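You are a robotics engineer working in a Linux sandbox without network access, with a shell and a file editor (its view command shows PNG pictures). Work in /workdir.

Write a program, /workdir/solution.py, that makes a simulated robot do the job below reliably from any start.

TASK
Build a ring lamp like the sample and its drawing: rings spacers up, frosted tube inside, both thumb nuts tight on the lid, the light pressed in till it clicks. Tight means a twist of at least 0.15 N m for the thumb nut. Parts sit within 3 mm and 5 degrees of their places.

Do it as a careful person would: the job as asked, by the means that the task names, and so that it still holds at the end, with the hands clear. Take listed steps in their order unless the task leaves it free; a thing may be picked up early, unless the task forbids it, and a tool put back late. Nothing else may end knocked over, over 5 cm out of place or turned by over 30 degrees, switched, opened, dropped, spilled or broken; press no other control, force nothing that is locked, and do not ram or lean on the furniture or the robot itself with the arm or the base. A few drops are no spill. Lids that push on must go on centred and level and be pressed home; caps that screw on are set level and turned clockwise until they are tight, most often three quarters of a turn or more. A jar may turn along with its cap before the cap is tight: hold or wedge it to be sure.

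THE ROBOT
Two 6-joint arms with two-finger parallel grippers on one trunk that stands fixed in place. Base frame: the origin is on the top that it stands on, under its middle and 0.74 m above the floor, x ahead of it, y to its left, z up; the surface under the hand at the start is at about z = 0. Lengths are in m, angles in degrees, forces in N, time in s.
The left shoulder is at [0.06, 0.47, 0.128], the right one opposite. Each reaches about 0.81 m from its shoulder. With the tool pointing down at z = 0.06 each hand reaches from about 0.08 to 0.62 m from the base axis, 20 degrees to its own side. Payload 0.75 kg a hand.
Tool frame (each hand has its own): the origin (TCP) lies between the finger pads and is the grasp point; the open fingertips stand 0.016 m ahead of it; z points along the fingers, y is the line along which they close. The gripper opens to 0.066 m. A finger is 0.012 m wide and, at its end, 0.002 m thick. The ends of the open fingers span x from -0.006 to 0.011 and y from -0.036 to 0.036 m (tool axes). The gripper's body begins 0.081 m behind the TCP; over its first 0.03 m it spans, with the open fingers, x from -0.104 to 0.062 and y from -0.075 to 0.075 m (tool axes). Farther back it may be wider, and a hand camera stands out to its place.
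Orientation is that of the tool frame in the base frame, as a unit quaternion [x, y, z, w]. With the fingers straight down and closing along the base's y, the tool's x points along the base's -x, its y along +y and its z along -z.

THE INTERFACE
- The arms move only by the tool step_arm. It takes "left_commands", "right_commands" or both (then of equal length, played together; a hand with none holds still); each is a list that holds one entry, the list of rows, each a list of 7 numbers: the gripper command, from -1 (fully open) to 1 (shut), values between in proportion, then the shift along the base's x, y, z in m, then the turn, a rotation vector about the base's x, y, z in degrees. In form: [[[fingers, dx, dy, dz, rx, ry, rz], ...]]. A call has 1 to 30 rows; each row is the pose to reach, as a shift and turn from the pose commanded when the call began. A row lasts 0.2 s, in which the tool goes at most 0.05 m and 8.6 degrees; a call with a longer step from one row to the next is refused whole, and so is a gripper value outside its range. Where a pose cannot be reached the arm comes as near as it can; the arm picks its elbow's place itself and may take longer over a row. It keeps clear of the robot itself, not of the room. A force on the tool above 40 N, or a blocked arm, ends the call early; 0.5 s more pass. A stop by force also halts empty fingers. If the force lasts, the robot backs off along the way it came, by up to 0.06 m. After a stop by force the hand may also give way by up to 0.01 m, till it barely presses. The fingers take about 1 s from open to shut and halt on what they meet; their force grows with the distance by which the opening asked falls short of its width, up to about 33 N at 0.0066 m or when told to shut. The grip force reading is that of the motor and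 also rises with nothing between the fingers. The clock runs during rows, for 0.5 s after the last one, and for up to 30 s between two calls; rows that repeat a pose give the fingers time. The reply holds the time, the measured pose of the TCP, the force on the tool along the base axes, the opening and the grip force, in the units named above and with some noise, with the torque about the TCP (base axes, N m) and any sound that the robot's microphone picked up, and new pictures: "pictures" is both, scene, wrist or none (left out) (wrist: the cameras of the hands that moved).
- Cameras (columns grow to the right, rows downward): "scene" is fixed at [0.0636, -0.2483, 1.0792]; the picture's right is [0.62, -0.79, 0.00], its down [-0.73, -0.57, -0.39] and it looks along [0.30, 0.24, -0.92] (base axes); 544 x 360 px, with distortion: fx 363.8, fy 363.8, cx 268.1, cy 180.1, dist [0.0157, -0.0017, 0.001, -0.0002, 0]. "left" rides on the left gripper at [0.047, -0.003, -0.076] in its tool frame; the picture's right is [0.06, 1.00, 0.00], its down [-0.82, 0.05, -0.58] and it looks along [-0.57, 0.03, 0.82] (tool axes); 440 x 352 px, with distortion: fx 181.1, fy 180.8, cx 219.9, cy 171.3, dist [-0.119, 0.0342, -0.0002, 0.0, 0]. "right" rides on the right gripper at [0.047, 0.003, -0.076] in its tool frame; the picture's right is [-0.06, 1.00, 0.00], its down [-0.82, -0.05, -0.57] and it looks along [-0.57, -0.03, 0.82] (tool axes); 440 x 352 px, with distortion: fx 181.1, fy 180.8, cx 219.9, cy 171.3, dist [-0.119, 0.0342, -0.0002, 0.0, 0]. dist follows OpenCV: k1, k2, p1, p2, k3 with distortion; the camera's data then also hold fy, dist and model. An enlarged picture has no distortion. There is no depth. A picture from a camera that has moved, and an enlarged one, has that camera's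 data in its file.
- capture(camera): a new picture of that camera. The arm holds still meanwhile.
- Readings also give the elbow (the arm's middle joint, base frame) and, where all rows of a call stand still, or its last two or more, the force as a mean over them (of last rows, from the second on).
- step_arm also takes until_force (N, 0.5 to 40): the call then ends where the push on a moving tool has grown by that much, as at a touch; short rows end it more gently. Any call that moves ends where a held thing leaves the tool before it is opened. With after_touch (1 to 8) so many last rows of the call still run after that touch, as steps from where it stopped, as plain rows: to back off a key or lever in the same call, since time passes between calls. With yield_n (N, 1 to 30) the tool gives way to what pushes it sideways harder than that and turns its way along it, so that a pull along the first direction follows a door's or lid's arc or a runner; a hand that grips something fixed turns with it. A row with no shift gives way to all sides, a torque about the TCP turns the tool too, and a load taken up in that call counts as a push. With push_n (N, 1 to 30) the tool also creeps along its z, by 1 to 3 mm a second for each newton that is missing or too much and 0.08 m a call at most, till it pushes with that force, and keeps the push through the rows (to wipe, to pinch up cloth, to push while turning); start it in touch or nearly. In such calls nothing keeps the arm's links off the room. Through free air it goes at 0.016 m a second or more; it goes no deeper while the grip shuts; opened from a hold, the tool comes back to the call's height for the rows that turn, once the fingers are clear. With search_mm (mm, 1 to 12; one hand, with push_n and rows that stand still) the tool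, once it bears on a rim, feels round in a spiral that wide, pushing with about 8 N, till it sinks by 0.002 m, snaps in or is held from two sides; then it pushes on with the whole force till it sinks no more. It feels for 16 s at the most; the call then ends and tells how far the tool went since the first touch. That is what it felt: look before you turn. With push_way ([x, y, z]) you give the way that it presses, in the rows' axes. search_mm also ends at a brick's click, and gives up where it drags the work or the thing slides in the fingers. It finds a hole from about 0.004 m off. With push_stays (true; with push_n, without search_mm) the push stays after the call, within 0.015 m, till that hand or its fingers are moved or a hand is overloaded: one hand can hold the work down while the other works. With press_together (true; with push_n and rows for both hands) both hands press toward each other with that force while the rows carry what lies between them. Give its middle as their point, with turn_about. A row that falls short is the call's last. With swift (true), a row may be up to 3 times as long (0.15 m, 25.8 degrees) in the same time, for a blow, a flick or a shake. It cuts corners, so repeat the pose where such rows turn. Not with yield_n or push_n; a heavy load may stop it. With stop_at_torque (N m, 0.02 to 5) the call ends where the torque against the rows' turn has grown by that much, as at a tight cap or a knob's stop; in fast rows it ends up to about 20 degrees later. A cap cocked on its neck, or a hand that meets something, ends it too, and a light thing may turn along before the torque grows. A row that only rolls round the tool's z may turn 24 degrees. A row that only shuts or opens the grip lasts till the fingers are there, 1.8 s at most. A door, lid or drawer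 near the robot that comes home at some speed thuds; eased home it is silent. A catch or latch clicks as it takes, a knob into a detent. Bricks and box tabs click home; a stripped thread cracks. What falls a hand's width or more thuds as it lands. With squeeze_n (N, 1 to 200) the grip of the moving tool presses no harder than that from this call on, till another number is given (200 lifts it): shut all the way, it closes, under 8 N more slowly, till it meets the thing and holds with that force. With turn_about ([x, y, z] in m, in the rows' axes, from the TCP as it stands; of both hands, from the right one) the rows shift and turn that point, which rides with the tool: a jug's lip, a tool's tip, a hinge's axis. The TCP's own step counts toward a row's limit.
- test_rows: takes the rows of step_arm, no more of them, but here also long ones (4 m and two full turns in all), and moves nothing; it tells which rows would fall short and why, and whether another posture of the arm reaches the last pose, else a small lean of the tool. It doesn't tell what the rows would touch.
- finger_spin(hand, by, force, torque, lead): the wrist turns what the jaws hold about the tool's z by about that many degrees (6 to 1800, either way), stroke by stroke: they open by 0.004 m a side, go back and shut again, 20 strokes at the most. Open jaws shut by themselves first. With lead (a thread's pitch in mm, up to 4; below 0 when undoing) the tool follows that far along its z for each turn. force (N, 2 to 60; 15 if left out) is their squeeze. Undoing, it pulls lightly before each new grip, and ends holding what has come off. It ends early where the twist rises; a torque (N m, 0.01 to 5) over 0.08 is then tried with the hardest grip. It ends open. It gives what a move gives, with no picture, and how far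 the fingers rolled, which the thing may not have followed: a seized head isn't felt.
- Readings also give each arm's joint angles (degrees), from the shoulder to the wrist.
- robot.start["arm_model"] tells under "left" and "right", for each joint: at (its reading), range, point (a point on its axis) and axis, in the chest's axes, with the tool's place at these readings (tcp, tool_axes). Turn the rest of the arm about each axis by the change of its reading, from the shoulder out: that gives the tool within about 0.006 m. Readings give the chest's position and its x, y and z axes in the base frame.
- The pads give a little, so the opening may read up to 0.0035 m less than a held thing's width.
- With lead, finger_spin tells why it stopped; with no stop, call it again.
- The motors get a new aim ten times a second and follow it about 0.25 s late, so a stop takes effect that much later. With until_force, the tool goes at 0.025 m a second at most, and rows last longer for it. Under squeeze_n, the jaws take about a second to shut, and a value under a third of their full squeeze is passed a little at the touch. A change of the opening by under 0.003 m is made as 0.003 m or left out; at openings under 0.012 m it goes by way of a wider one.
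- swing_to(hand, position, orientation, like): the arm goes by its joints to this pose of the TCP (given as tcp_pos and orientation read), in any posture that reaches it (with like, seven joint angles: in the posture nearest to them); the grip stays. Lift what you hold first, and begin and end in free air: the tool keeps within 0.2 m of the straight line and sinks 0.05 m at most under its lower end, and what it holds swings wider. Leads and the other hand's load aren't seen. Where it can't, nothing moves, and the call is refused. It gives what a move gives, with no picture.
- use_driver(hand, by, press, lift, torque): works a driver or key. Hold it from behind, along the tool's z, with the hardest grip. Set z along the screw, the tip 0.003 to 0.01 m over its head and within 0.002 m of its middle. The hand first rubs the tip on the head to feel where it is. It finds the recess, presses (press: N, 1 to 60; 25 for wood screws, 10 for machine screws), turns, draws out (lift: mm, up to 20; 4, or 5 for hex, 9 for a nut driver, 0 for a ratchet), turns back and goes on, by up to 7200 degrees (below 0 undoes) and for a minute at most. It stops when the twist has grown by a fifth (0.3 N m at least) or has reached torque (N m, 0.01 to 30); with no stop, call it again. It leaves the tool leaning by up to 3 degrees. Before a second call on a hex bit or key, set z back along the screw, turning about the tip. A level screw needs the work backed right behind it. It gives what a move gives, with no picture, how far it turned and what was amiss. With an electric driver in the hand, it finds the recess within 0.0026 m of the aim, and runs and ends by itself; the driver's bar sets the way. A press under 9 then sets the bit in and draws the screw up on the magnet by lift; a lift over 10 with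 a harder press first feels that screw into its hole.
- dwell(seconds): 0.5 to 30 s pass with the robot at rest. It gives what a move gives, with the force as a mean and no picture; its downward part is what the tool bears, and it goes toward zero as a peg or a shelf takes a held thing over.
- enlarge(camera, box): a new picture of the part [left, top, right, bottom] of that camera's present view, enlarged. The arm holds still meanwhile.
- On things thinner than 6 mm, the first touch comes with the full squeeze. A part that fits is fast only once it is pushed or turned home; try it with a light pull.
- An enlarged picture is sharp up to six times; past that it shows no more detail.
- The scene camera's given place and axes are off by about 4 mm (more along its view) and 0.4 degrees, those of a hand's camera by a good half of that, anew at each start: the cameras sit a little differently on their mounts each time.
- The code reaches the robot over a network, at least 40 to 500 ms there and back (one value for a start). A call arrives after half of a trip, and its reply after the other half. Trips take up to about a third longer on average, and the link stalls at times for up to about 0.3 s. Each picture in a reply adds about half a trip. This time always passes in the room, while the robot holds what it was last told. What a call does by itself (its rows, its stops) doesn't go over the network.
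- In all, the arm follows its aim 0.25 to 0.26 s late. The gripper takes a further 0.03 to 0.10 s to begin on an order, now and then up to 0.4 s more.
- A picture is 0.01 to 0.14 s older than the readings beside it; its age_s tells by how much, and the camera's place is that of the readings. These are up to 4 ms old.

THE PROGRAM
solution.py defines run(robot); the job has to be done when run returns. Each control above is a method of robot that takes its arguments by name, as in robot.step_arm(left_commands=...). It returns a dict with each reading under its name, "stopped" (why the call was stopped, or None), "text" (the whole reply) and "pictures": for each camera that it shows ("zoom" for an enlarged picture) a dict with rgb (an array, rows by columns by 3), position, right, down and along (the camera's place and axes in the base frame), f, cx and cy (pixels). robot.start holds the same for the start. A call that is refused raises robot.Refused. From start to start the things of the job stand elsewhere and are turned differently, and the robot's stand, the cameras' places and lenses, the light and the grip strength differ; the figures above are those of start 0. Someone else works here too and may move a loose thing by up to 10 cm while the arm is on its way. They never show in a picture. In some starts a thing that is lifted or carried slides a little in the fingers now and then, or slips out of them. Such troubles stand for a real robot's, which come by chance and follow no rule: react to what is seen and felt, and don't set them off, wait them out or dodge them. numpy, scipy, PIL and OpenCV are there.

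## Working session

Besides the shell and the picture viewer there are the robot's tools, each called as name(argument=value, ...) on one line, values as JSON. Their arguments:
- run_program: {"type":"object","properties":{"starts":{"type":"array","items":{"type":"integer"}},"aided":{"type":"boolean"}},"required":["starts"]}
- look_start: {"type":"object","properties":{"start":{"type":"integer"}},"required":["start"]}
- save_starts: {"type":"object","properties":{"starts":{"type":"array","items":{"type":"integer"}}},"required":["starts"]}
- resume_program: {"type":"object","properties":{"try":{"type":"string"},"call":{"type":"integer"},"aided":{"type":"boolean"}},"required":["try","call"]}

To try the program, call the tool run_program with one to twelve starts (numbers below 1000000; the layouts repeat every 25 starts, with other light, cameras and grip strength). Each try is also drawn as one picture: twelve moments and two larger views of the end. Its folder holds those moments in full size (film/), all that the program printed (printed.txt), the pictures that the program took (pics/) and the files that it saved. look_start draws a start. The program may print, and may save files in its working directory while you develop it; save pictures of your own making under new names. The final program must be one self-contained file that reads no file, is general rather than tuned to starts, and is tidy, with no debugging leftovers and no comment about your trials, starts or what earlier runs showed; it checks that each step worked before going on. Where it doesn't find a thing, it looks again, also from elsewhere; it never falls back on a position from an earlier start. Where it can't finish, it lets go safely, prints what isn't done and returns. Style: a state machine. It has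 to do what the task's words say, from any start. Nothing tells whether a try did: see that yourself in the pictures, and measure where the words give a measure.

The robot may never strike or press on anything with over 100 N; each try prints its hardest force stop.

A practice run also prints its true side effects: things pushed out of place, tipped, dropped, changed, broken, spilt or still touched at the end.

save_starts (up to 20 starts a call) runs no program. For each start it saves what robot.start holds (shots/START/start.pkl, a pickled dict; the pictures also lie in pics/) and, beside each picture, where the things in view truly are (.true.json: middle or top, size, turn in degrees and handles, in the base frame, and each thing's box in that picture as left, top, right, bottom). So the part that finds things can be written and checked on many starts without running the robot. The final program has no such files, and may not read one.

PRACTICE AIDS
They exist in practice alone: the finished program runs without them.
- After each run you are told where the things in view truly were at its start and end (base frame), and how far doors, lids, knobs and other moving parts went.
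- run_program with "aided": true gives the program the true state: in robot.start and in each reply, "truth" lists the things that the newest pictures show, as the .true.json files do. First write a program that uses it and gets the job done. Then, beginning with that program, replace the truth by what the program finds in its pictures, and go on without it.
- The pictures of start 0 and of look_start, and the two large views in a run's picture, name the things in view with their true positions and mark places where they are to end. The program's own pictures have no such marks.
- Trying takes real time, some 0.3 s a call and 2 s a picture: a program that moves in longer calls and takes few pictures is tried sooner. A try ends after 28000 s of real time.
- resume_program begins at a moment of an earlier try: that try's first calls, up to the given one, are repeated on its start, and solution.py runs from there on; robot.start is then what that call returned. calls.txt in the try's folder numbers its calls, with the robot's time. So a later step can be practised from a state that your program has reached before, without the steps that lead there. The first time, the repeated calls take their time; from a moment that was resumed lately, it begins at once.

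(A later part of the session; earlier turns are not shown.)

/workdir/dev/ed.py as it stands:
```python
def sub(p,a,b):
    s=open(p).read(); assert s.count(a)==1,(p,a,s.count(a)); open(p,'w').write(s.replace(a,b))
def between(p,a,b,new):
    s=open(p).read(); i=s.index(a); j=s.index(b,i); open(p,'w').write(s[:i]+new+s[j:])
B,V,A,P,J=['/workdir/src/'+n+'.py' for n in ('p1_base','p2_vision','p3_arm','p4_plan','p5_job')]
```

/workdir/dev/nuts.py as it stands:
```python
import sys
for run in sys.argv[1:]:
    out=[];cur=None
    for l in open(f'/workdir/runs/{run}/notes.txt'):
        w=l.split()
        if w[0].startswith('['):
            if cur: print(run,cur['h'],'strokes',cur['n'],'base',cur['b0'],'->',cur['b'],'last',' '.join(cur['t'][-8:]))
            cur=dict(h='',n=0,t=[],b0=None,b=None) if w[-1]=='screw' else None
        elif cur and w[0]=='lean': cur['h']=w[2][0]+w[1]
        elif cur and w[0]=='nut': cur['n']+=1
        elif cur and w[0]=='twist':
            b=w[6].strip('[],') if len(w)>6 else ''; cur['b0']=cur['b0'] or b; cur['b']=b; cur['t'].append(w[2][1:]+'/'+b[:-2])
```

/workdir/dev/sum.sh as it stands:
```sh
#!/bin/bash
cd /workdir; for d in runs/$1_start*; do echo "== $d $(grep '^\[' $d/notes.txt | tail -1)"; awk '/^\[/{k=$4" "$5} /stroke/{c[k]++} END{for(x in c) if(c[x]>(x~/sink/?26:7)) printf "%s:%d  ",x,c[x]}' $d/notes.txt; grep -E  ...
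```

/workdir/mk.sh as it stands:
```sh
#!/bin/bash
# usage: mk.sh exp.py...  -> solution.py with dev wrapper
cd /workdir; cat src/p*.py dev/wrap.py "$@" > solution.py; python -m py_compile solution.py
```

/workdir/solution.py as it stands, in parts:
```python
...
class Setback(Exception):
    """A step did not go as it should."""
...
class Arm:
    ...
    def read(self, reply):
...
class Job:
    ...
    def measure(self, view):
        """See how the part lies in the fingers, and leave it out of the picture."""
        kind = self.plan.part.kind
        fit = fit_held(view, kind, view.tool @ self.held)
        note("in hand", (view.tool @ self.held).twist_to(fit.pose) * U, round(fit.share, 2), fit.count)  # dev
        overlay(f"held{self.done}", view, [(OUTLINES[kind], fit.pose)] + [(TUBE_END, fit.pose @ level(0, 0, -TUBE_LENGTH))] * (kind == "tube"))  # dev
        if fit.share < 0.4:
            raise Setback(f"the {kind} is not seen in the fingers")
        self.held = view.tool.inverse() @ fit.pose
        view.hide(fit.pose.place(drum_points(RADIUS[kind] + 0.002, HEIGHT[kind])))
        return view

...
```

```bash
cd /workdir; grep -h "in hand" runs/04*_start*/notes.txt runs/03*_start*/notes.txt | awk '{print $(NF-1)}' | sort -n | awk '{c[int($1*10)]++} END{for(k=0;k<=10;k++) print k/10, c[k]}'; grep -B3 -A2 "not seen in the fingers" runs/0[34]*_start*/notes.txt | cut -c1-200 | head -60; cat dev/x2.py; cat dev/wrap.py
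```

```text
0 
0.1 
0.2 
0.3 3
0.4 9
0.5 96
0.6 389
0.7 422
0.8 213
0.9 95
1 1
runs/034_start5/notes.txt-    opening 0.0223 0.0236 [ 0.12  0.58  0.15  0.06  0.16 -0.33]
runs/034_start5/notes.txt-[495] t=1678 step 11 bring
runs/034_start5/notes.txt-    in hand [ 1.28 -0.71  4.17  0.    0.   -0.  ] 0.3 14
runs/034_start5/notes.txt:    SETBACK the nut is not seen in the fingers
runs/034_start5/notes.txt-[498] t=1692 step 11 recover
runs/034_start5/notes.txt-    seen nut 0.9 [246.88  23.14  16.  ] [ 0.  0. -0.] 0.45 262
--
runs/048_start37/notes.txt-    opening 0.0215 0.0236 [ 0.24  0.36 -1.21  0.14  0.    0.07]
runs/048_start37/notes.txt-[304] t=1036 step 10 bring
runs/048_start37/notes.txt-    in hand [-0.03  0.77 -0.05 -0.    0.   -0.  ] 0.33 15
runs/048_start37/notes.txt:    SETBACK the nut is not seen in the fingers
runs/048_start37/notes.txt-[306] t=1045 step 10 recover
runs/048_start37/notes.txt-    in hand [-0.19  0.28  0.01  0.    0.    0.  ] 0.51 23
--
runs/048_start38/notes.txt-    stroke -7.0 0 [ 0.56 -1.37 -3.56 -0.23 -0.28  0.01] [ 2.17  1.22 -4.25  0.44  0.36  0.27] [ 0.5 -1.4  3. ]
runs/048_start38/notes.txt-    stroke -87.0 0 [  0.52  -1.23 -81.66  -0.51  -0.08   0.02] [ 2.17  1.22 -4.25  0.44  0.36  0.27] [-0.6  0.5  3.2]
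runs/048_start38/notes.txt-    in hand [-0.02 -0.3  -0.23  0.33 -0.16 -2.25] 0.39 39
runs/048_start38/notes.txt:    SETBACK the small is not seen in the fingers
runs/048_start38/notes.txt-[74] t=296 step 0 recover
runs/048_start38/notes.txt-    in hand [ 0.04 -0.07 -0.52  0.1  -0.15 -0.16] 0.69 68
def _mod():
    import sys,types; m=types.ModuleType('<run_path>'); m.__dict__.update(globals()); sys.modules['<run_path>']=m
U=np.repeat([1e3,1/DEG],3)
def note(*a): print('   ',*a,file=open('notes.txt','a'))
def pp(p): return f'{p.p*1e3} {turn_vector(p.R)/DEG}'
def overlay(name,view,items,k=2):
    im=cv2.resize(np.clip(view.rgb,0,255).astype(np.uint8)[...,::-1],None,fx=k,fy=k,interpolation=cv2.INTER_CUBIC).copy()
    im[cv2.resize(view.clear,None,fx=k,fy=k)<0.5,0]=110
    for o,p in items:
        o=o(p.inverse().place(view.pose.p)) if callable(o) else o
        o=joined(*o.values()) if isinstance(o,dict) else o
        for u in view.project(p.place(o[0])): cv2.circle(im,tuple(np.clip((u+0.5)*k*16-8,-1e6,1e6).astype(int).tolist()),12,(0,0,255),-1,cv2.LINE_AA,4)
    cv2.imwrite(f'o{CUR[0].n:04d}_{name}.jpg',im,[cv2.IMWRITE_JPEG_QUALITY,85])
CUR=[None]
def enter(job,state):
    r=job.robot; print(f'[{r.n}] t={r.last["time"]:.0f} step {job.done} {state.__name__}',file=open('notes.txt','a'))
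    if state.__name__ in('choose','bring','finish','screw','press','check','recover'):
        _mod(); rep=[a.reply for a in job.arms]
        job.robot=None; job.__dict__.pop('first',0)
        for a in job.arms: a.robot=None; a.reply=None
        pickle.dump((job,state.__name__,r.n),open(f'ck_{r.n:04d}.pkl','wb'))
        job.robot=r
        for a,x in zip(job.arms,rep): a.robot=r; a.reply=x
def tr(job,name='thumb nut'):
    r=job.robot.last
    return [(t['centre'],t['yaw'],t['tilt']) for t in r.get('truth',[]) if t['name'] in (name,'lamp base') and t['centre'][2]>0.05]
RESUME=None
def run(robot):
    import traceback
    r=Logged(robot); CUR[0]=r
    try:
        if RESUME:
            _mod(); job,name,r.n=pickle.load(open(f'/workdir/runs/{RESUME[0]}/ck_{RESUME[1]:04d}.pkl','rb')); job.robot=r
            for a in job.arms: a.robot=r; a.__dict__.setdefault('snapped',False); a.read(robot.start)
            for k,v in dict(lamp_seen_by=None,at_lamp=False,fastened=False,tours=1,failed=[]).items(): job.__dict__.setdefault(k,v)
            job.patience=PATIENCE; job.first=getattr(job,RESUME[2] if len(RESUME)>2 else name); job.run()
        else: Job(r).run()
    except Exception: print(traceback.format_exc()[-1500:])
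    finally: r.save(); print('cpu',round(_time.process_time()))
# ------------------------------------------------------------------ dev wrapper
import pickle, os, time as _time
np.set_printoptions(linewidth=200, suppress=True, precision=2)
class Logged:
    def __init__(s, robot, start=None):
        s._r=robot; s.start=start or robot.start; s.Refused=robot.Refused; s.log=[('start',{},s.start)]; s.n=0; s.last=robot.start
    def __getattr__(s,name):
        if name.startswith('_'): raise AttributeError(name)
        f=getattr(s._r,name)
        def g(**kw):
            s.n+=1; r=f(**kw); s.log.append((name,kw,r))
            if 'time' in r: s.last=r
            return r
        return g
    def save(s): pickle.dump(s.log,open('log.pkl','wb'))
def Rx(d): return turn([d*DEG,0,0])
def Ry(d): return turn([0,d*DEG,0])
def Rz(d): return turn([0,0,d*DEG])
```

```bash
cd /workdir; python - <<'E'
exec(open('/workdir/dev/ed.py').read())
sub(J,"""        if fit.share < 0.4:
            raise Setback(f"the {kind} is not seen in the fingers")""","""        if fit.share < 0.28:
            raise Setback(f"the {kind} is not seen in the fingers")""")
E
./mk.sh dev/x2.py; tail -5 solution.py
```

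```text
            for k,v in dict(lamp_seen_by=None,at_lamp=False,fastened=False,tours=1,failed=[]).items(): job.__dict__.setdefault(k,v)
            job.patience=PATIENCE; job.first=getattr(job,RESUME[2] if len(RESUME)>2 else name); job.run()
        else: Job(r).run()
    except Exception: print(traceback.format_exc()[-1500:])
    finally: r.save(); print('cpu',round(_time.process_time()))
```

run_program(starts=[41,42,43,44,45,46,47,48], aided=true)

```text
start 41: the program ran to its end; ended at 1844 s after 400 calls; force stops 0; side effects: none; picture: runs/050_start41/film.png
truly, at the start (base frame, m): lamp base middle [0.326, 0.019, 0.078], turned -94.0 degrees; frosted tube middle [0.508, -0.357, 0.055], turned -81.0 degrees; lamp lid middle [0.268, 0.507, 0.005], turned 12.0 degrees; small lamp ring middle [0.229, -0.126, 0.007], turned -55.0 degrees; medium lamp ring middle [0.266, 0.33, 0.007], turned -128.0 degrees; large lamp ring middle [0.493, -0.132, 0.007], turned -81.0 degrees; widest lamp ring middle [0.538, 0.169, 0.007], turned 19.0 degrees; widest lamp ring middle [0.201, -0.321, 0.007], turned -131.0 degrees; large lamp ring middle [0.478, 0.356, 0.007], turned -59.0 degrees; medium lamp ring middle [0.395, -0.304, 0.007], turned -77.0 degrees; small lamp ring middle [0.209, 0.154, 0.007], turned -173.0 degrees; thumb nut middle [0.211, 0.055, 0.008], turned -105.0 degrees; thumb nut middle [0.197, -0.024, 0.008], turned -111.0 degrees; lamp light middle [0.426, 0.043, 0.018], turned -103.0 degrees
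truly, at the end (base frame, m): lamp base middle [0.324, 0.024, 0.078], turned -86.0 degrees; frosted tube middle [0.508, -0.357, 0.055], turned -81.0 degrees; lamp lid middle [0.268, 0.507, 0.005], turned 12.0 degrees; small lamp ring middle [0.324, 0.024, 0.033], turned -86.0 degrees; medium lamp ring middle [0.324, 0.024, 0.047], turned -86.0 degrees; large lamp ring middle [0.493, -0.132, 0.007], turned -81.0 degrees; widest lamp ring middle [0.334, 0.022, 0.154], turned -102.0 degrees; widest lamp ring middle [0.324, 0.024, 0.075], turned 94.0 degrees; large lamp ring middle [0.324, 0.024, 0.061], turned -86.0 degrees; medium lamp ring middle [0.395, -0.304, 0.007], turned -77.0 degrees; small lamp ring middle [0.127, 0.188, 0.007], turned -173.0 degrees; thumb nut middle [0.211, 0.055, 0.008], turned -105.0 degrees; thumb nut middle [0.197, -0.024, 0.008], turned -111.0 degrees; lamp light middle [0.337, 0.24, 0.018], turned -118.0 degrees; large engraved plate middle [0.195, -0.78, 0.064], turned -90.0 degrees; large drilled plate middle [0.327, -0.78, 0.057], turned -90.0 degrees
Setback: the small is not where it was
Setback: the widest is not on both rods
Setback: the left arm stopped: stopped in row 9 (left hand): the held thing left the tool; the commanded pose is now the measured one
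Setback: the widest is not in its place
Setback: no widest is to be seen
Setback: no widest is to be seen
Setback: no widest is to be seen
Not done: these parts are not in place: widest, large, medium, small, tube, lid, nut, nut, light
cpu 524

start 42: the program ran to its end; ended at 2357 s after 779 calls; force stops 1, the hardest at 44 N; side effects: none; picture: runs/050_start42/film.png
truly, at the start (base frame, m): lamp base middle [0.329, 0.021, 0.078], turned -93.0 degrees; frosted tube middle [0.445, -0.438, 0.055], turned -117.0 degrees; lamp lid middle [0.364, 0.469, 0.005], turned 6.0 degrees; small lamp ring middle [0.263, -0.135, 0.007], turned -91.0 degrees; medium lamp ring middle [0.199, 0.337, 0.007], turned -110.0 degrees; large lamp ring middle [0.47, -0.139, 0.007], turned -68.0 degrees; widest lamp ring middle [0.45, 0.21, 0.007], turned -2.0 degrees; widest lamp ring middle [0.242, -0.312, 0.007], turned -113.0 degrees; large lamp ring middle [0.445, 0.392, 0.007], turned -37.0 degrees; medium lamp ring middle [0.494, -0.308, 0.007], turned -54.0 degrees; small lamp ring middle [0.299, 0.167, 0.007], turned -167.0 degrees; thumb nut middle [0.229, 0.03, 0.008], turned -87.0 degrees; thumb nut middle [0.192, -0.026, 0.008], turned -76.0 degrees; lamp light middle [0.352, -0.078, 0.018], turned -61.0 degrees
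truly, at the end (base frame, m): lamp base middle [0.33, 0.021, 0.078], turned -94.0 degrees; frosted tube middle [0.329, 0.022, 0.081], turned -150.0 degrees; lamp lid middle [0.329, 0.021, 0.142], turned 86.0 degrees; small lamp ring middle [0.329, 0.021, 0.131], turned -94.0 degrees; medium lamp ring middle [0.33, 0.021, 0.117], turned 86.0 degrees; large lamp ring middle [0.329, 0.021, 0.103], turned -94.0 degrees; widest lamp ring middle [0.33, 0.021, 0.089], turned -94.0 degrees; widest lamp ring middle [0.33, 0.021, 0.075], turned -94.0 degrees; large lamp ring middle [0.33, 0.021, 0.061], turned 87.0 degrees; medium lamp ring middle [0.329, 0.021, 0.047], turned -94.0 degrees; small lamp ring middle [0.33, 0.02, 0.033], turned 86.0 degrees; thumb nut middle [0.327, -0.015, 0.155], turned 68.0 degrees; thumb nut middle [0.332, 0.057, 0.155], turned 46.0 degrees; lamp light middle [0.329, 0.021, 0.149], turned -135.0 degrees; large engraved plate middle [0.195, -0.78, 0.064], turned -90.0 degrees; large drilled plate middle [0.327, -0.78, 0.057], turned -90.0 degrees
Setback: the left arm stopped: stopped in row 5 (left hand): the held thing left the tool; the commanded pose is now the measured one
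Setback: the left arm stopped: stopped in row 27 (left hand): the force on the tool passed its limit at 44 N (the readings are from after the stop); the commanded pose is now the measured one
Setback: the right arm stopped: stopped in row 10 (right hand): the held thing left the tool; the commanded pose is now the measured one
cpu 333

start 43: the program ran to its end; ended at 1875 s after 773 calls; force stops 0; side effects: none; picture: runs/050_start43/film.png
truly, at the start (base frame, m): lamp base middle [0.358, 0.002, 0.078], turned -81.0 degrees; frosted tube middle [0.366, -0.466, 0.055], turned -86.0 degrees; lamp lid middle [0.256, 0.513, 0.005], turned 4.0 degrees; small lamp ring middle [0.192, -0.104, 0.007], turned -61.0 degrees; medium lamp ring middle [0.255, 0.329, 0.007], turned -149.0 degrees; large lamp ring middle [0.476, -0.168, 0.007], turned -76.0 degrees; widest lamp ring middle [0.462, 0.189, 0.007], turned -39.0 degrees; widest lamp ring middle [0.261, -0.307, 0.007], turned -95.0 degrees; large lamp ring middle [0.457, 0.382, 0.007], turned -72.0 degrees; medium lamp ring middle [0.491, -0.331, 0.007], turned -112.0 degrees; small lamp ring middle [0.224, 0.15, 0.007], turned -177.0 degrees; thumb nut middle [0.263, 0.053, 0.008], turned -98.0 degrees; thumb nut middle [0.225, -0.004, 0.008], turned -111.0 degrees; lamp light middle [0.479, 0.021, 0.018], turned -66.0 degrees
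truly, at the end (base frame, m): lamp base middle [0.36, 0.0, 0.078], turned -85.0 degrees; lamp lid middle [0.36, -0.001, 0.142], turned 94.0 degrees; small lamp ring middle [0.36, -0.001, 0.131], turned -85.0 degrees; medium lamp ring middle [0.36, 0.0, 0.047], turned -85.0 degrees; large lamp ring middle [0.36, 0.0, 0.103], turned -85.0 degrees; widest lamp ring middle [0.36, 0.0, 0.075], turned -85.0 degrees; widest lamp ring middle [0.36, 0.0, 0.089], turned -85.0 degrees; large lamp ring middle [0.36, 0.0, 0.061], turned -86.0 degrees; medium lamp ring middle [0.36, 0.0, 0.117], turned -85.0 degrees; small lamp ring middle [0.36, 0.0, 0.033], turned -86.0 degrees; thumb nut middle [0.363, -0.036, 0.155], turned 106.0 degrees; thumb nut middle [0.357, 0.036, 0.155], turned 155.0 degrees; lamp light middle [0.36, -0.001, 0.149], turned -94.0 degrees; large engraved plate middle [0.195, -0.78, 0.064], turned -90.0 degrees; large drilled plate middle [0.327, -0.78, 0.057], turned -90.0 degrees
cpu 161

start 44: the program ran to its end; ended at 2278 s after 719 calls; force stops 0; side effects: none; picture: runs/050_start44/film.png
truly, at the start (base frame, m): lamp base middle [0.345, 0.021, 0.078], turned -79.0 degrees; frosted tube middle [0.42, -0.439, 0.055], turned -107.0 degrees; lamp lid middle [0.34, 0.492, 0.005], turned 29.0 degrees; small lamp ring middle [0.222, -0.126, 0.007], turned -30.0 degrees; medium lamp ring middle [0.275, 0.33, 0.007], turned -130.0 degrees; large lamp ring middle [0.422, -0.163, 0.007], turned -81.0 degrees; widest lamp ring middle [0.428, 0.205, 0.007], turned -13.0 degrees; widest lamp ring middle [0.259, -0.31, 0.007], turned -80.0 degrees; large lamp ring middle [0.451, 0.401, 0.007], turned -62.0 degrees; medium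 lamp ring middle [0.452, -0.304, 0.007], turned -89.0 degrees; small lamp ring middle [0.24, 0.186, 0.007], turned -157.0 degrees; thumb nut middle [0.215, 0.049, 0.008], turned -120.0 degrees; thumb nut middle [0.203, -0.008, 0.008], turned -85.0 degrees; lamp light middle [0.494, -0.003, 0.018], turned -101.0 degrees
truly, at the end (base frame, m): lamp base middle [0.345, 0.022, 0.078], turned -78.0 degrees; frosted tube middle [0.345, 0.022, 0.081], turned 85.0 degrees; lamp lid middle [0.345, 0.022, 0.142], turned 102.0 degrees; small lamp ring middle [0.345, 0.022, 0.033], turned -77.0 degrees; medium lamp ring middle [0.345, 0.022, 0.047], turned -78.0 degrees; large lamp ring middle [0.345, 0.021, 0.103], turned -79.0 degrees; widest lamp ring middle [0.345, 0.021, 0.075], turned -79.0 degrees; widest lamp ring middle [0.345, 0.021, 0.089], turned -78.0 degrees; large lamp ring middle [0.345, 0.021, 0.061], turned -79.0 degrees; medium lamp ring middle [0.345, 0.021, 0.117], turned 101.0 degrees; small lamp ring middle [0.345, 0.022, 0.131], turned -78.0 degrees; thumb nut middle [0.353, -0.013, 0.155], turned 8.0 degrees; thumb nut middle [0.338, 0.057, 0.155], turned 94.0 degrees; lamp light middle [0.345, 0.022, 0.149], turned -163.0 degrees; large engraved plate middle [0.195, -0.78, 0.064], turned -90.0 degrees; large drilled plate middle [0.327, -0.78, 0.057], turned -90.0 degrees
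Setback: the small is not where it was
cpu 225

start 45: the program ran to its end; ended at 1731 s after 624 calls; force stops 0; side effects: none; picture: runs/050_start45/film.png
truly, at the start (base frame, m): lamp base middle [0.328, 0.031, 0.078], turned -95.0 degrees; frosted tube middle [0.438, -0.445, 0.055], turned -105.0 degrees; lamp lid middle [0.41, 0.506, 0.005], turned -19.0 degrees; small lamp ring middle [0.17, -0.087, 0.007], turned -67.0 degrees; medium lamp ring middle [0.218, 0.336, 0.007], turned -110.0 degrees; large lamp ring middle [0.484, -0.138, 0.007], turned -88.0 degrees; widest lamp ring middle [0.486, 0.201, 0.007], turned -15.0 degrees; widest lamp ring middle [0.208, -0.307, 0.007], turned -101.0 degrees; large lamp ring middle [0.437, 0.382, 0.007], turned -13.0 degrees; medium lamp ring middle [0.378, -0.313, 0.007], turned -113.0 degrees; small lamp ring middle [0.277, 0.177, 0.007], turned -162.0 degrees; thumb nut middle [0.235, 0.086, 0.008], turned -67.0 degrees; thumb nut middle [0.181, 0.062, 0.008], turned -89.0 degrees; lamp light middle [0.471, -0.04, 0.018], turned -99.0 degrees
truly, at the end (base frame, m): lamp base middle [0.329, 0.03, 0.078], turned -96.0 degrees; frosted tube middle [0.33, 0.029, 0.081], turned 86.0 degrees; lamp lid middle [0.329, 0.03, 0.142], turned -96.0 degrees; small lamp ring middle [0.329, 0.029, 0.131], turned -97.0 degrees; medium lamp ring middle [0.33, 0.03, 0.047], turned -96.0 degrees; large lamp ring middle [0.329, 0.029, 0.103], turned -96.0 degrees; widest lamp ring middle [0.329, 0.029, 0.075], turned -96.0 degrees; widest lamp ring middle [0.329, 0.03, 0.089], turned -95.0 degrees; large lamp ring middle [0.33, 0.03, 0.061], turned -96.0 degrees; medium lamp ring middle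 [0.329, 0.029, 0.117], turned -96.0 degrees; small lamp ring middle [0.329, 0.03, 0.033], turned 84.0 degrees; thumb nut middle [0.325, -0.006, 0.155], turned 16.0 degrees; thumb nut middle [0.333, 0.066, 0.155], turned -40.0 degrees; lamp light middle [0.329, 0.03, 0.149], turned 78.0 degrees; large engraved plate middle [0.195, -0.78, 0.064], turned -90.0 degrees; large drilled plate middle [0.327, -0.78, 0.057], turned -90.0 degrees
cpu 178

start 46: the program ran to its end; ended at 1692 s after 629 calls; force stops 0; side effects: none; picture: runs/050_start46/film.png
truly, at the start (base frame, m): lamp base middle [0.343, 0.03, 0.078], turned -79.0 degrees; frosted tube middle [0.339, -0.484, 0.055], turned -75.0 degrees; lamp lid middle [0.318, 0.505, 0.005], turned -40.0 degrees; small lamp ring middle [0.2, -0.149, 0.007], turned -78.0 degrees; medium lamp ring middle [0.275, 0.33, 0.007], turned -130.0 degrees; large lamp ring middle [0.422, -0.151, 0.007], turned -97.0 degrees; widest lamp ring middle [0.43, 0.2, 0.007], turned -20.0 degrees; widest lamp ring middle [0.24, -0.293, 0.007], turned -92.0 degrees; large lamp ring middle [0.447, 0.378, 0.007], turned -54.0 degrees; medium lamp ring middle [0.414, -0.31, 0.007], turned -122.0 degrees; small lamp ring middle [0.234, 0.186, 0.007], turned -162.0 degrees; thumb nut middle [0.219, 0.07, 0.008], turned -99.0 degrees; thumb nut middle [0.242, -0.028, 0.008], turned -60.0 degrees; lamp light middle [0.458, -0.031, 0.018], turned -92.0 degrees
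truly, at the end (base frame, m): lamp base middle [0.346, 0.028, 0.078], turned -82.0 degrees; frosted tube middle [0.346, 0.027, 0.081], turned 147.0 degrees; lamp lid middle [0.345, 0.028, 0.142], turned -81.0 degrees; small lamp ring middle [0.345, 0.028, 0.131], turned -82.0 degrees; medium lamp ring middle [0.346, 0.028, 0.047], turned -82.0 degrees; large lamp ring middle [0.345, 0.028, 0.103], turned -82.0 degrees; widest lamp ring middle [0.346, 0.028, 0.075], turned -82.0 degrees; widest lamp ring middle [0.345, 0.028, 0.089], turned -82.0 degrees; large lamp ring middle [0.346, 0.028, 0.061], turned -82.0 degrees; medium lamp ring middle [0.345, 0.028, 0.117], turned -82.0 degrees; small lamp ring middle [0.346, 0.028, 0.033], turned -82.0 degrees; thumb nut middle [0.34, 0.064, 0.155], turned 56.0 degrees; thumb nut middle [0.351, -0.007, 0.155], turned 70.0 degrees; lamp light middle [0.345, 0.028, 0.149], turned 82.0 degrees; large drilled plate middle [0.327, -0.78, 0.057], turned -90.0 degrees; large engraved plate middle [0.195, -0.78, 0.064], turned -90.0 degrees
cpu 184

start 47: the program ran to its end; ended at 1268 s after 304 calls; force stops 0; side effects: none; picture: runs/050_start47/film.png
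truly, at the start (base frame, m): lamp base middle [0.325, 0.002, 0.078], turned -80.0 degrees; frosted tube middle [0.435, -0.455, 0.055], turned -68.0 degrees; lamp lid middle [0.324, 0.491, 0.005], turned -24.0 degrees; small lamp ring middle [0.295, -0.152, 0.007], turned -54.0 degrees; medium lamp ring middle [0.204, 0.337, 0.007], turned -108.0 degrees; large lamp ring middle [0.456, -0.173, 0.007], turned -78.0 degrees; widest lamp ring middle [0.487, 0.18, 0.007], turned 4.0 degrees; widest lamp ring middle [0.28, -0.315, 0.007], turned -90.0 degrees; large lamp ring middle [0.476, 0.359, 0.007], turned -36.0 degrees; medium lamp ring middle [0.455, -0.326, 0.007], turned -103.0 degrees; small lamp ring middle [0.182, 0.158, 0.007], turned -177.0 degrees; thumb nut middle [0.189, 0.04, 0.008], turned -95.0 degrees; thumb nut middle [0.201, -0.033, 0.008], turned -75.0 degrees; lamp light middle [0.442, 0.053, 0.018], turned -57.0 degrees
truly, at the end (base frame, m): lamp base middle [0.325, 0.002, 0.078], turned -80.0 degrees; frosted tube middle [0.435, -0.455, 0.055], turned -68.0 degrees; lamp lid middle [0.324, 0.491, 0.005], turned -24.0 degrees; small lamp ring middle [0.295, -0.152, 0.007], turned -54.0 degrees; large lamp ring middle [0.456, -0.173, 0.007], turned -78.0 degrees; widest lamp ring middle [0.318, -0.052, 0.086], turned -53.0 degrees; widest lamp ring middle [0.325, 0.002, 0.075], turned -79.0 degrees; medium lamp ring middle [0.455, -0.326, 0.007], turned -103.0 degrees; thumb nut middle [0.189, 0.04, 0.008], turned -95.0 degrees; thumb nut middle [0.201, -0.033, 0.008], turned -75.0 degrees; lamp light middle [0.339, 0.335, 0.018], turned 3.0 degrees; large engraved plate middle [0.195, -0.78, 0.064], turned -90.0 degrees; large drilled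 plate middle [0.327, -0.78, 0.057], turned -90.0 degrees
Setback: the left arm stopped: stopped in row 3 (left hand): the held thing left the tool; the commanded pose is now the measured one
Setback: the widest is not in its place
Setback: no widest is to be seen
Setback: no widest is to be seen
Setback: no widest is to be seen
Not done: these parts are not in place: widest, large, medium, small, tube, lid, nut, nut, light
cpu 374

start 48: the program ran to its end; ended at 1966 s after 521 calls; force stops 0; side effects: none; picture: runs/050_start48/film.png
truly, at the start (base frame, m): lamp base middle [0.32, 0.011, 0.078], turned -84.0 degrees; frosted tube middle [0.362, -0.396, 0.055], turned -78.0 degrees; lamp lid middle [0.277, 0.495, 0.005], turned -8.0 degrees; small lamp ring middle [0.271, -0.127, 0.007], turned -73.0 degrees; medium lamp ring middle [0.192, 0.348, 0.007], turned -152.0 degrees; large lamp ring middle [0.428, -0.138, 0.007], turned -103.0 degrees; widest lamp ring middle [0.484, 0.188, 0.007], turned 0.0 degrees; widest lamp ring middle [0.222, -0.289, 0.007], turned -94.0 degrees; large lamp ring middle [0.461, 0.384, 0.007], turned -18.0 degrees; medium lamp ring middle [0.417, -0.291, 0.007], turned -93.0 degrees; small lamp ring middle [0.171, 0.159, 0.007], turned -142.0 degrees; thumb nut middle [0.178, 0.009, 0.008], turned -85.0 degrees; thumb nut middle [0.206, 0.054, 0.008], turned -86.0 degrees; lamp light middle [0.429, -0.012, 0.018], turned -77.0 degrees
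truly, at the end (base frame, m): lamp base middle [0.313, 0.015, 0.078], turned -76.0 degrees; frosted tube middle [0.315, 0.027, 0.165], turned -140.0 degrees; lamp lid middle [0.277, 0.495, 0.005], turned -8.0 degrees; small lamp ring middle [0.313, 0.015, 0.133], turned -76.0 degrees; medium lamp ring middle [0.313, 0.015, 0.047], turned -76.0 degrees; large lamp ring middle [0.313, 0.015, 0.061], turned -76.0 degrees; widest lamp ring middle [0.313, 0.015, 0.089], turned -76.0 degrees; widest lamp ring middle [0.313, 0.015, 0.075], turned -76.0 degrees; large lamp ring middle [0.313, 0.015, 0.103], turned -76.0 degrees; medium lamp ring middle [0.313, 0.014, 0.117], turned -76.0 degrees; small lamp ring middle [0.313, 0.014, 0.033], turned -77.0 degrees; thumb nut middle [0.178, 0.009, 0.008], turned -85.0 degrees; thumb nut middle [0.206, 0.054, 0.008], turned -86.0 degrees; lamp light middle [0.471, -0.457, 0.018], turned 164.0 degrees; large drilled plate middle [0.327, -0.78, 0.057], turned -90.0 degrees; large engraved plate middle [0.195, -0.78, 0.064], turned -90.0 degrees
Setback: the medium is not where it was
Setback: the tube is not in its place
Setback: no tube is to be seen
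Setback: no tube is to be seen
Setback: no tube is to be seen
Not done: these parts are not in place: tube, lid, nut, nut, light
cpu 485
```

```bash
cd /workdir; dev/sum.sh 050 2>&1 | cut -c1-260; echo; grep -n "step 4" runs/050_start41/notes.txt | head -20
```

```text
== runs/050_start41 [396] t=1809 step 4 recover
    SETBACK the small is not where it was;    SETBACK the widest is not on both rods;    SETBACK the left arm stopped: stopped in row 9 (left hand): the held thing left the tool; the commanded pose is now the measured one;[226] t=933 step 4 reseat;[239] t=1002
== runs/050_start42 [777] t=2351 step 13 finish
    SETBACK the left arm stopped: stopped in row 5 (left hand): the held thing left the tool; the commanded pose is now the measured one;[97] t=371 step 1 reseat;    SETBACK the left arm stopped: stopped in row 27 (left hand): the force on the tool passed its 
l0 strokes 8 base -93.0 -> -93.0 last .03/-93 .08/-93 .16/-93 .18/-93 .17/-93 .21/-93 .26/-93 .28/-93
r0 strokes 8 base -93.0 -> -94.0 last .0/-94 0.01/-94 .02/-94 .03/-94 .03/-94 .21/-94 .24/-94 .28/-94
== runs/050_start43 [771] t=1869 step 13 finish
8 sink:33  0 thread:10  
l0 strokes 8 base -81.0 -> -82.0 last .04/-81 .04/-81 .06/-81 .07/-81 .11/-81 .24/-82 .25/-82 .25/-82
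r0 strokes 8 base -82.0 -> -85.0 last .07/-85 .07/-85 .04/-85 .09/-85 .07/-85 .15/-85 .18/-85 .19/-85
== runs/050_start44 [717] t=2272 step 13 finish
    SETBACK the small is not where it was;
l0 strokes 8 base -79.0 -> -78.0 last .04/-78 0.01/-78 .07/-78 .1/-78 .1/-78 .2/-78 .23/-78 .23/-78
r0 strokes 8 base -78.0 -> -78.0 last .02/-78 0.01/-78 .06/-78 .02/-78 .05/-78 .25/-78 .23/-78 .32/-78
== runs/050_start45 [622] t=1726 step 13 finish

l0 strokes 8 base -94.0 -> -95.0 last .01/-95 0.0/-95 .17/-95 .18/-95 .2/-95 .19/-95 .22/-95 .28/-95
r0 strokes 8 base -95.0 -> -96.0 last .02/-96 .01/-96 0.03/-96 .05/-96 .07/-96 .2/-96 .27/-96 .31/-96
== runs/050_start46 [627] t=1687 step 13 finish

l0 strokes 9 base -79.0 -> -80.0 last .15/-80 .21/-80 .18/-80 .2/-80 .19/-80 .19/-80 .18/-80 .17/-80
r0 strokes 8 base -81.0 -> -82.0 last .08/-81 .01/-81 .03/-81 .11/-81 .12/-81 .2/-82 .29/-82 .35/-82
== runs/050_start47 [300] t=1233 step 4 recover
    SETBACK the left arm stopped: stopped in row 3 (left hand): the held thing left the tool; the commanded pose is now the measured one;    SETBACK the widest is not in its place;    SETBACK no widest is to be seen;    SETBACK no widest is to be seen;    SETB
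== runs/050_start48 [517] t=1931 step 8 recover
8 sink:75      SETBACK the medium is not where it was;[358] t=1161 step 8 reseat;[372] t=1229 step 8 reseat;    SETBACK the tube is not in its place;    SETBACK no tube is to be seen;    SETBACK no tube is to be seen;    SETBACK no tube is to be seen;

126:[194] t=827 step 4 choose
128:[196] t=839 step 4 inspect
130:[198] t=850 step 4 pick
134:[209] t=879 step 4 bring
136:[211] t=892 step 4 thread
144:[216] t=905 step 4 recover
147:[217] t=908 step 4 recover
148:[224] t=922 step 4 check
154:[226] t=933 step 4 reseat
157:[236] t=987 step 4 check
163:[239] t=1002 step 4 reseat
166:[247] t=1053 step 4 check
172:[250] t=1069 step 4 reseat
174:[259] t=1121 step 4 check
181:[262] t=1137 step 4 recover
182:[268] t=1177 step 4 search
192:[308] t=1365 step 4 choose
194:[308] t=1365 step 4 recover
195:[312] t=1400 step 4 search
205:[352] t=1588 step 4 choose
```

```bash
cd /workdir; awk '/step 3 check/{f=1} f' runs/050_start41/notes.txt | grep -v " seen " | cut -c1-190 | head -70
```

```text
[192] t=815 step 3 check
    lamp [-0.1  -0.    0.    0.    0.    0.19] 0.68 449 [([0.326, 0.019, 0.078], -94.0, 0)] -93.5
    placed [ 0.1   0.47  0.38  0.11 -0.2   0.01] 0.8 183
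[194] t=827 step 4 choose
    plan left widest [-6.   46.82  8.86] [173.87  -0.    46.59] [0.33 0.02 0.17] [3.75 2.67 0.37]
[196] t=839 step 4 inspect
    lamp [-0.06  0.38 -0.    0.   -0.   -0.24] 0.69 452 [([0.326, 0.019, 0.078], -94.0, 0)] -93.7
[198] t=850 step 4 pick
    before [ 0.25 -0.06  0.17 -0.14  0.1   0.18] 0.81 91
    before [-0.05 -0.03  0.01  0.07 -0.04 -0.12] 0.85 93
    opening 0.0407 0.042 [ 0.49 -0.09 -0.49 -0.28  0.01  0.21]
[209] t=879 step 4 bring
    in hand [ 0.52  0.46 -0.49 -2.79  0.19 -0.69] 0.84 74
[211] t=892 step 4 thread
    stroke 9.0 0 [ 3.12  1.82 17.14 -0.59 -0.71  0.34] [0. 0. 0. 0. 0. 0.] [ 1.3 -1.6  0.8]
    stroke 9.0 14 [ 0.08  0.6   7.82  0.33 -0.01  0.17] [-2.81 -1.64 -7.33  0.53  0.64 -0.31] [ 1.7 -2.3  2.6]
    stroke -7.0 0 [ 0.99 -2.19 -1.23 -0.74 -0.06  0.31] [-2.86 -2.   -6.62  0.34  0.65 -0.41] [ 4.7 -2.1  9.9]
    stroke -7.0 20 [-0.45  0.74 -5.16  0.35 -0.2   0.16] [-3.45 -0.68 -6.62  0.78  0.68 -0.59] [ 4.  -2.6  5.3]
    stroke -33.0 0 [ -0.81   0.35 -16.3   -1.14  -0.25  -0.01] [-3.45 -0.68 -6.62  0.78  0.68 -0.59] [ 1.3  3.5 16.4]
    in hand [ 1.32 -0.37 10.26 10.05  8.57 -0.47] 0.85 75
    SETBACK the widest is not on both rods
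[216] t=905 step 4 recover
    stop stopped in row 9 (left hand): the held thing left the tool; the commanded pose is now the measured one
    SETBACK the left arm stopped: stopped in row 9 (left hand): the held thing left the tool; the commanded pose is now the measured one
[217] t=908 step 4 recover
[224] t=922 step 4 check
    lamp [-0.19  7.22 -0.   -0.   -0.    3.54] 0.14 90 [([0.324, 0.024, 0.078], -86.0, 0)] -90.2
    lamp [-2.68  3.62 -0.   -0.   -0.    7.39] 0.23 155 [([0.324, 0.024, 0.078], -86.0, 0)] -86.3
    lamp [ 4.92 15.2  -0.   -0.    0.   -1.62] 0.11 72 [([0.324, 0.024, 0.078], -86.0, 0)] -95.3
    lamp [-2.66  3.63 -0.    0.   -0.    7.36] 0.23 157 [([0.324, 0.024, 0.078], -86.0, 0)] -86.4
    placed [ 1.46  3.43 69.25  8.83 -1.88 -0.01] 0.69 134
[226] t=933 step 4 reseat
    opening 0.0403 0.042 [ 0.31  0.14 -0.48  0.04  0.2   0.04]
    stroke -30.0 0 [  2.49   2.72 -12.09  -0.82  -0.37   0.48] [-3.45 -0.68 -6.62  0.78  0.68 -0.59] [ 1.8  6.8 16.6]
[236] t=987 step 4 check
    lamp [ 0.86  7.12 -0.    0.    0.    2.66] 0.13 86 [([0.324, 0.024, 0.078], -86.0, 0)] -91.1
    lamp [-2.36  3.76 -0.   -0.   -0.    7.18] 0.2 138 [([0.324, 0.024, 0.078], -86.0, 0)] -86.5
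    lamp [ 4.25  6.76 -0.    0.    0.   -2.48] 0.12 76 [([0.324, 0.024, 0.078], -86.0, 0)] -96.2
    lamp [-2.35  3.76 -0.   -0.   -0.    7.1 ] 0.2 138 [([0.324, 0.024, 0.078], -86.0, 0)] -86.6
    placed [ 3.05  3.26 67.85  9.16  4.21 -0.  ] 0.71 135
[239] t=1002 step 4 reseat
    opening 0.0407 0.042 [-0.36  0.19 -2.9   0.04  0.35  0.01]
    stroke -28.0 0 [  2.7    1.3  -12.59  -0.85  -0.63   0.13] [-3.45 -0.68 -6.62  0.78  0.68 -0.59] [ 1.   3.5 13.7]
[247] t=1053 step 4 check
    lamp [ 1.75  4.1  -0.   -0.   -0.    1.65] 0.13 85 [([0.324, 0.024, 0.078], -86.0, 0)] -92.1
    lamp [-2.36  3.69 -0.   -0.   -0.    7.43] 0.21 140 [([0.324, 0.024, 0.078], -86.0, 0)] -86.3
    lamp [ -4.19 -64.53  -0.    -0.    -0.    -3.22] 0.16 81 [([0.324, 0.024, 0.078], -86.0, 0)] -96.9
    lamp [-2.36  3.67 -0.    0.    0.    7.4 ] 0.2 137 [([0.324, 0.024, 0.078], -86.0, 0)] -86.3
    placed [ 4.82  2.96 66.79  9.82  7.77 -0.01] 0.74 140
[250] t=1069 step 4 reseat
    opening 0.0 0.042 [-1.35 -0.2  -0.13  0.09  0.21 -0.22]
[259] t=1121 step 4 check
    lamp [ 3.26  8.36  0.   -0.   -0.   -0.47] 0.12 79 [([0.324, 0.024, 0.078], -86.0, 0)] -94.2
    lamp [-2.62  3.69 -0.    0.   -0.    7.12] 0.2 137 [([0.324, 0.024, 0.078], -86.0, 0)] -86.6
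    lamp [ 6.44  9.45  0.    0.    0.   -5.73] 0.12 78 [([0.324, 0.024, 0.078], -86.0, 0)] -99.4
    lamp [-2.65  3.7  -0.   -0.   -0.    7.24] 0.2 137 [([0.324, 0.024, 0.078], -86.0, 0)] -86.5
    placed [ 7.64  2.11 65.48 11.11  7.35 -0.02] 0.75 143
    SETBACK the widest is not in its place
[262] t=1137 step 4 recover
[268] t=1177 step 4 search
    fallen widest [ 503.92 -136.17   12.77] [-12.53   0.34  -0.04] 0.21 114
[308] t=1365 step 4 choose
    SETBACK no widest is to be seen
[308] t=1365 step 4 recover
[312] t=1400 step 4 search
    fallen widest [ 503.97 -132.48   18.25] [ 1.05 -8.49 -0.01] 0.19 96
[352] t=1588 step 4 choose
    SETBACK no widest is to be seen
[352] t=1588 step 4 recover
[356] t=1623 step 4 search
```

```bash
cd /workdir; ls runs/050_start41/ | grep -E "^o02" | head -30; echo; awk '/step 3 check/{f=1} f' runs/050_start47/notes.txt | grep -v " seen " | cut -c1-190 | head -34; ls runs/050_start47 | grep -E "^o01[5-9]|^o02"; cat dev/mont.py
```

```text
o0200_look4.jpg
o0201_look4.jpg
o0211_held4.jpg
o0216_held4.jpg
o0226_lamp4_0.jpg
o0226_lamp4_1.jpg
o0226_placed4.jpg
o0239_lamp4_0.jpg
o0239_lamp4_1.jpg
o0239_placed4.jpg
o0250_lamp4_0.jpg
o0250_lamp4_1.jpg
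o0250_placed4.jpg
o0262_lamp4_0.jpg
o0262_lamp4_1.jpg
o0262_placed4.jpg

[139] t=519 step 3 check
    lamp [-0.46  0.12  0.    0.    0.    0.01] 0.74 484 [([0.325, 0.002, 0.078], -80.0, 0)] -79.4
    placed [ 0.12  0.24  0.14  0.13 -0.12  0.01] 0.79 180
[141] t=530 step 4 choose
    plan left widest [46.82  0.    8.  ] [ 127.28 -127.28   -0.  ] [0.33 0.01 0.16] [0.   0.12 0.12]
[143] t=536 step 4 inspect
    lamp [ 0.24  0.08 -0.    0.   -0.    0.  ] 0.73 482 [([0.325, 0.002, 0.078], -80.0, 0)] -79.4
[145] t=546 step 4 pick
    before [ 0.1  -0.1  -0.09 -0.02 -0.17  0.01] 0.79 104
    before [-0.06  0.1   0.35 -0.04  0.15 -0.1 ] 0.8 103
    opening 0.0405 0.042 [-0.98  1.4  -1.13  0.35  0.36 -0.12]
[154] t=568 step 4 bring
    in hand [ 0.39  0.31 -5.05  1.19 -1.69  0.01] 0.68 72
[155] t=574 step 4 thread
    stroke 9.0 0 [-0.82 -1.74 16.1  -0.36 -0.54 -0.12] [0. 0. 0. 0. 0. 0.] [ 0.8 -2.2  2.2]
    stop stopped in row 3 (left hand): the held thing left the tool; the commanded pose is now the measured one
    SETBACK the left arm stopped: stopped in row 3 (left hand): the held thing left the tool; the commanded pose is now the measured one
[157] t=577 step 4 recover
[164] t=591 step 4 check
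    lamp [-0.4   0.27  0.   -0.    0.   -0.32] 0.39 252 [([0.325, 0.002, 0.078], -80.0, 0)] -79.8
    lamp [-0.6  -0.09  0.   -0.   -0.   -0.22] 0.59 403 [([0.325, 0.002, 0.078], -80.0, 0)] -79.7
    placed [  0.21  -0.1  -14.26  -0.3   -0.21   0.  ] 0.47 112
    SETBACK the widest is not in its place
[166] t=602 step 4 recover
[172] t=624 step 4 search
    fallen widest [ 470.28 -162.59   13.45] [ 9.38 12.66 -0.23] 0.15 79
[212] t=804 step 4 choose
    SETBACK no widest is to be seen
[212] t=804 step 4 recover
[216] t=838 step 4 search
[256] t=1019 step 4 choose
    SETBACK no widest is to be seen
[256] t=1019 step 4 recover
[260] t=1053 step 4 search
o0155_held4.jpg
o0166_lamp4_0.jpg
o0166_lamp4_1.jpg
o0166_placed4.jpg
import sys, cv2, numpy as np, os
# usage: mont.py out cols scale files...
out=sys.argv[1]; cols=int(sys.argv[2]); sc=float(sys.argv[3]); fs=sys.argv[4:]
ims=[]
for f in fs:
    im=cv2.imread(f); im=cv2.resize(im,None,fx=sc,fy=sc,interpolation=cv2.INTER_CUBIC if sc>1 else cv2.INTER_AREA)
    cv2.putText(im,os.path.basename(f)[:-4],(3,12),0,0.45,(0,255,255),1); ims.append(im)
H=max(i.shape[0] for i in ims); W=max(i.shape[1] for i in ims)
rows=(len(ims)+cols-1)//cols
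m=np.zeros((rows*H,cols*W,3),np.uint8)
for k,i in enumerate(ims): m[k//cols*H:k//cols*H+i.shape[0],k%cols*W:k%cols*W+i.shape[1]]=i
cv2.imwrite(out,m)
```

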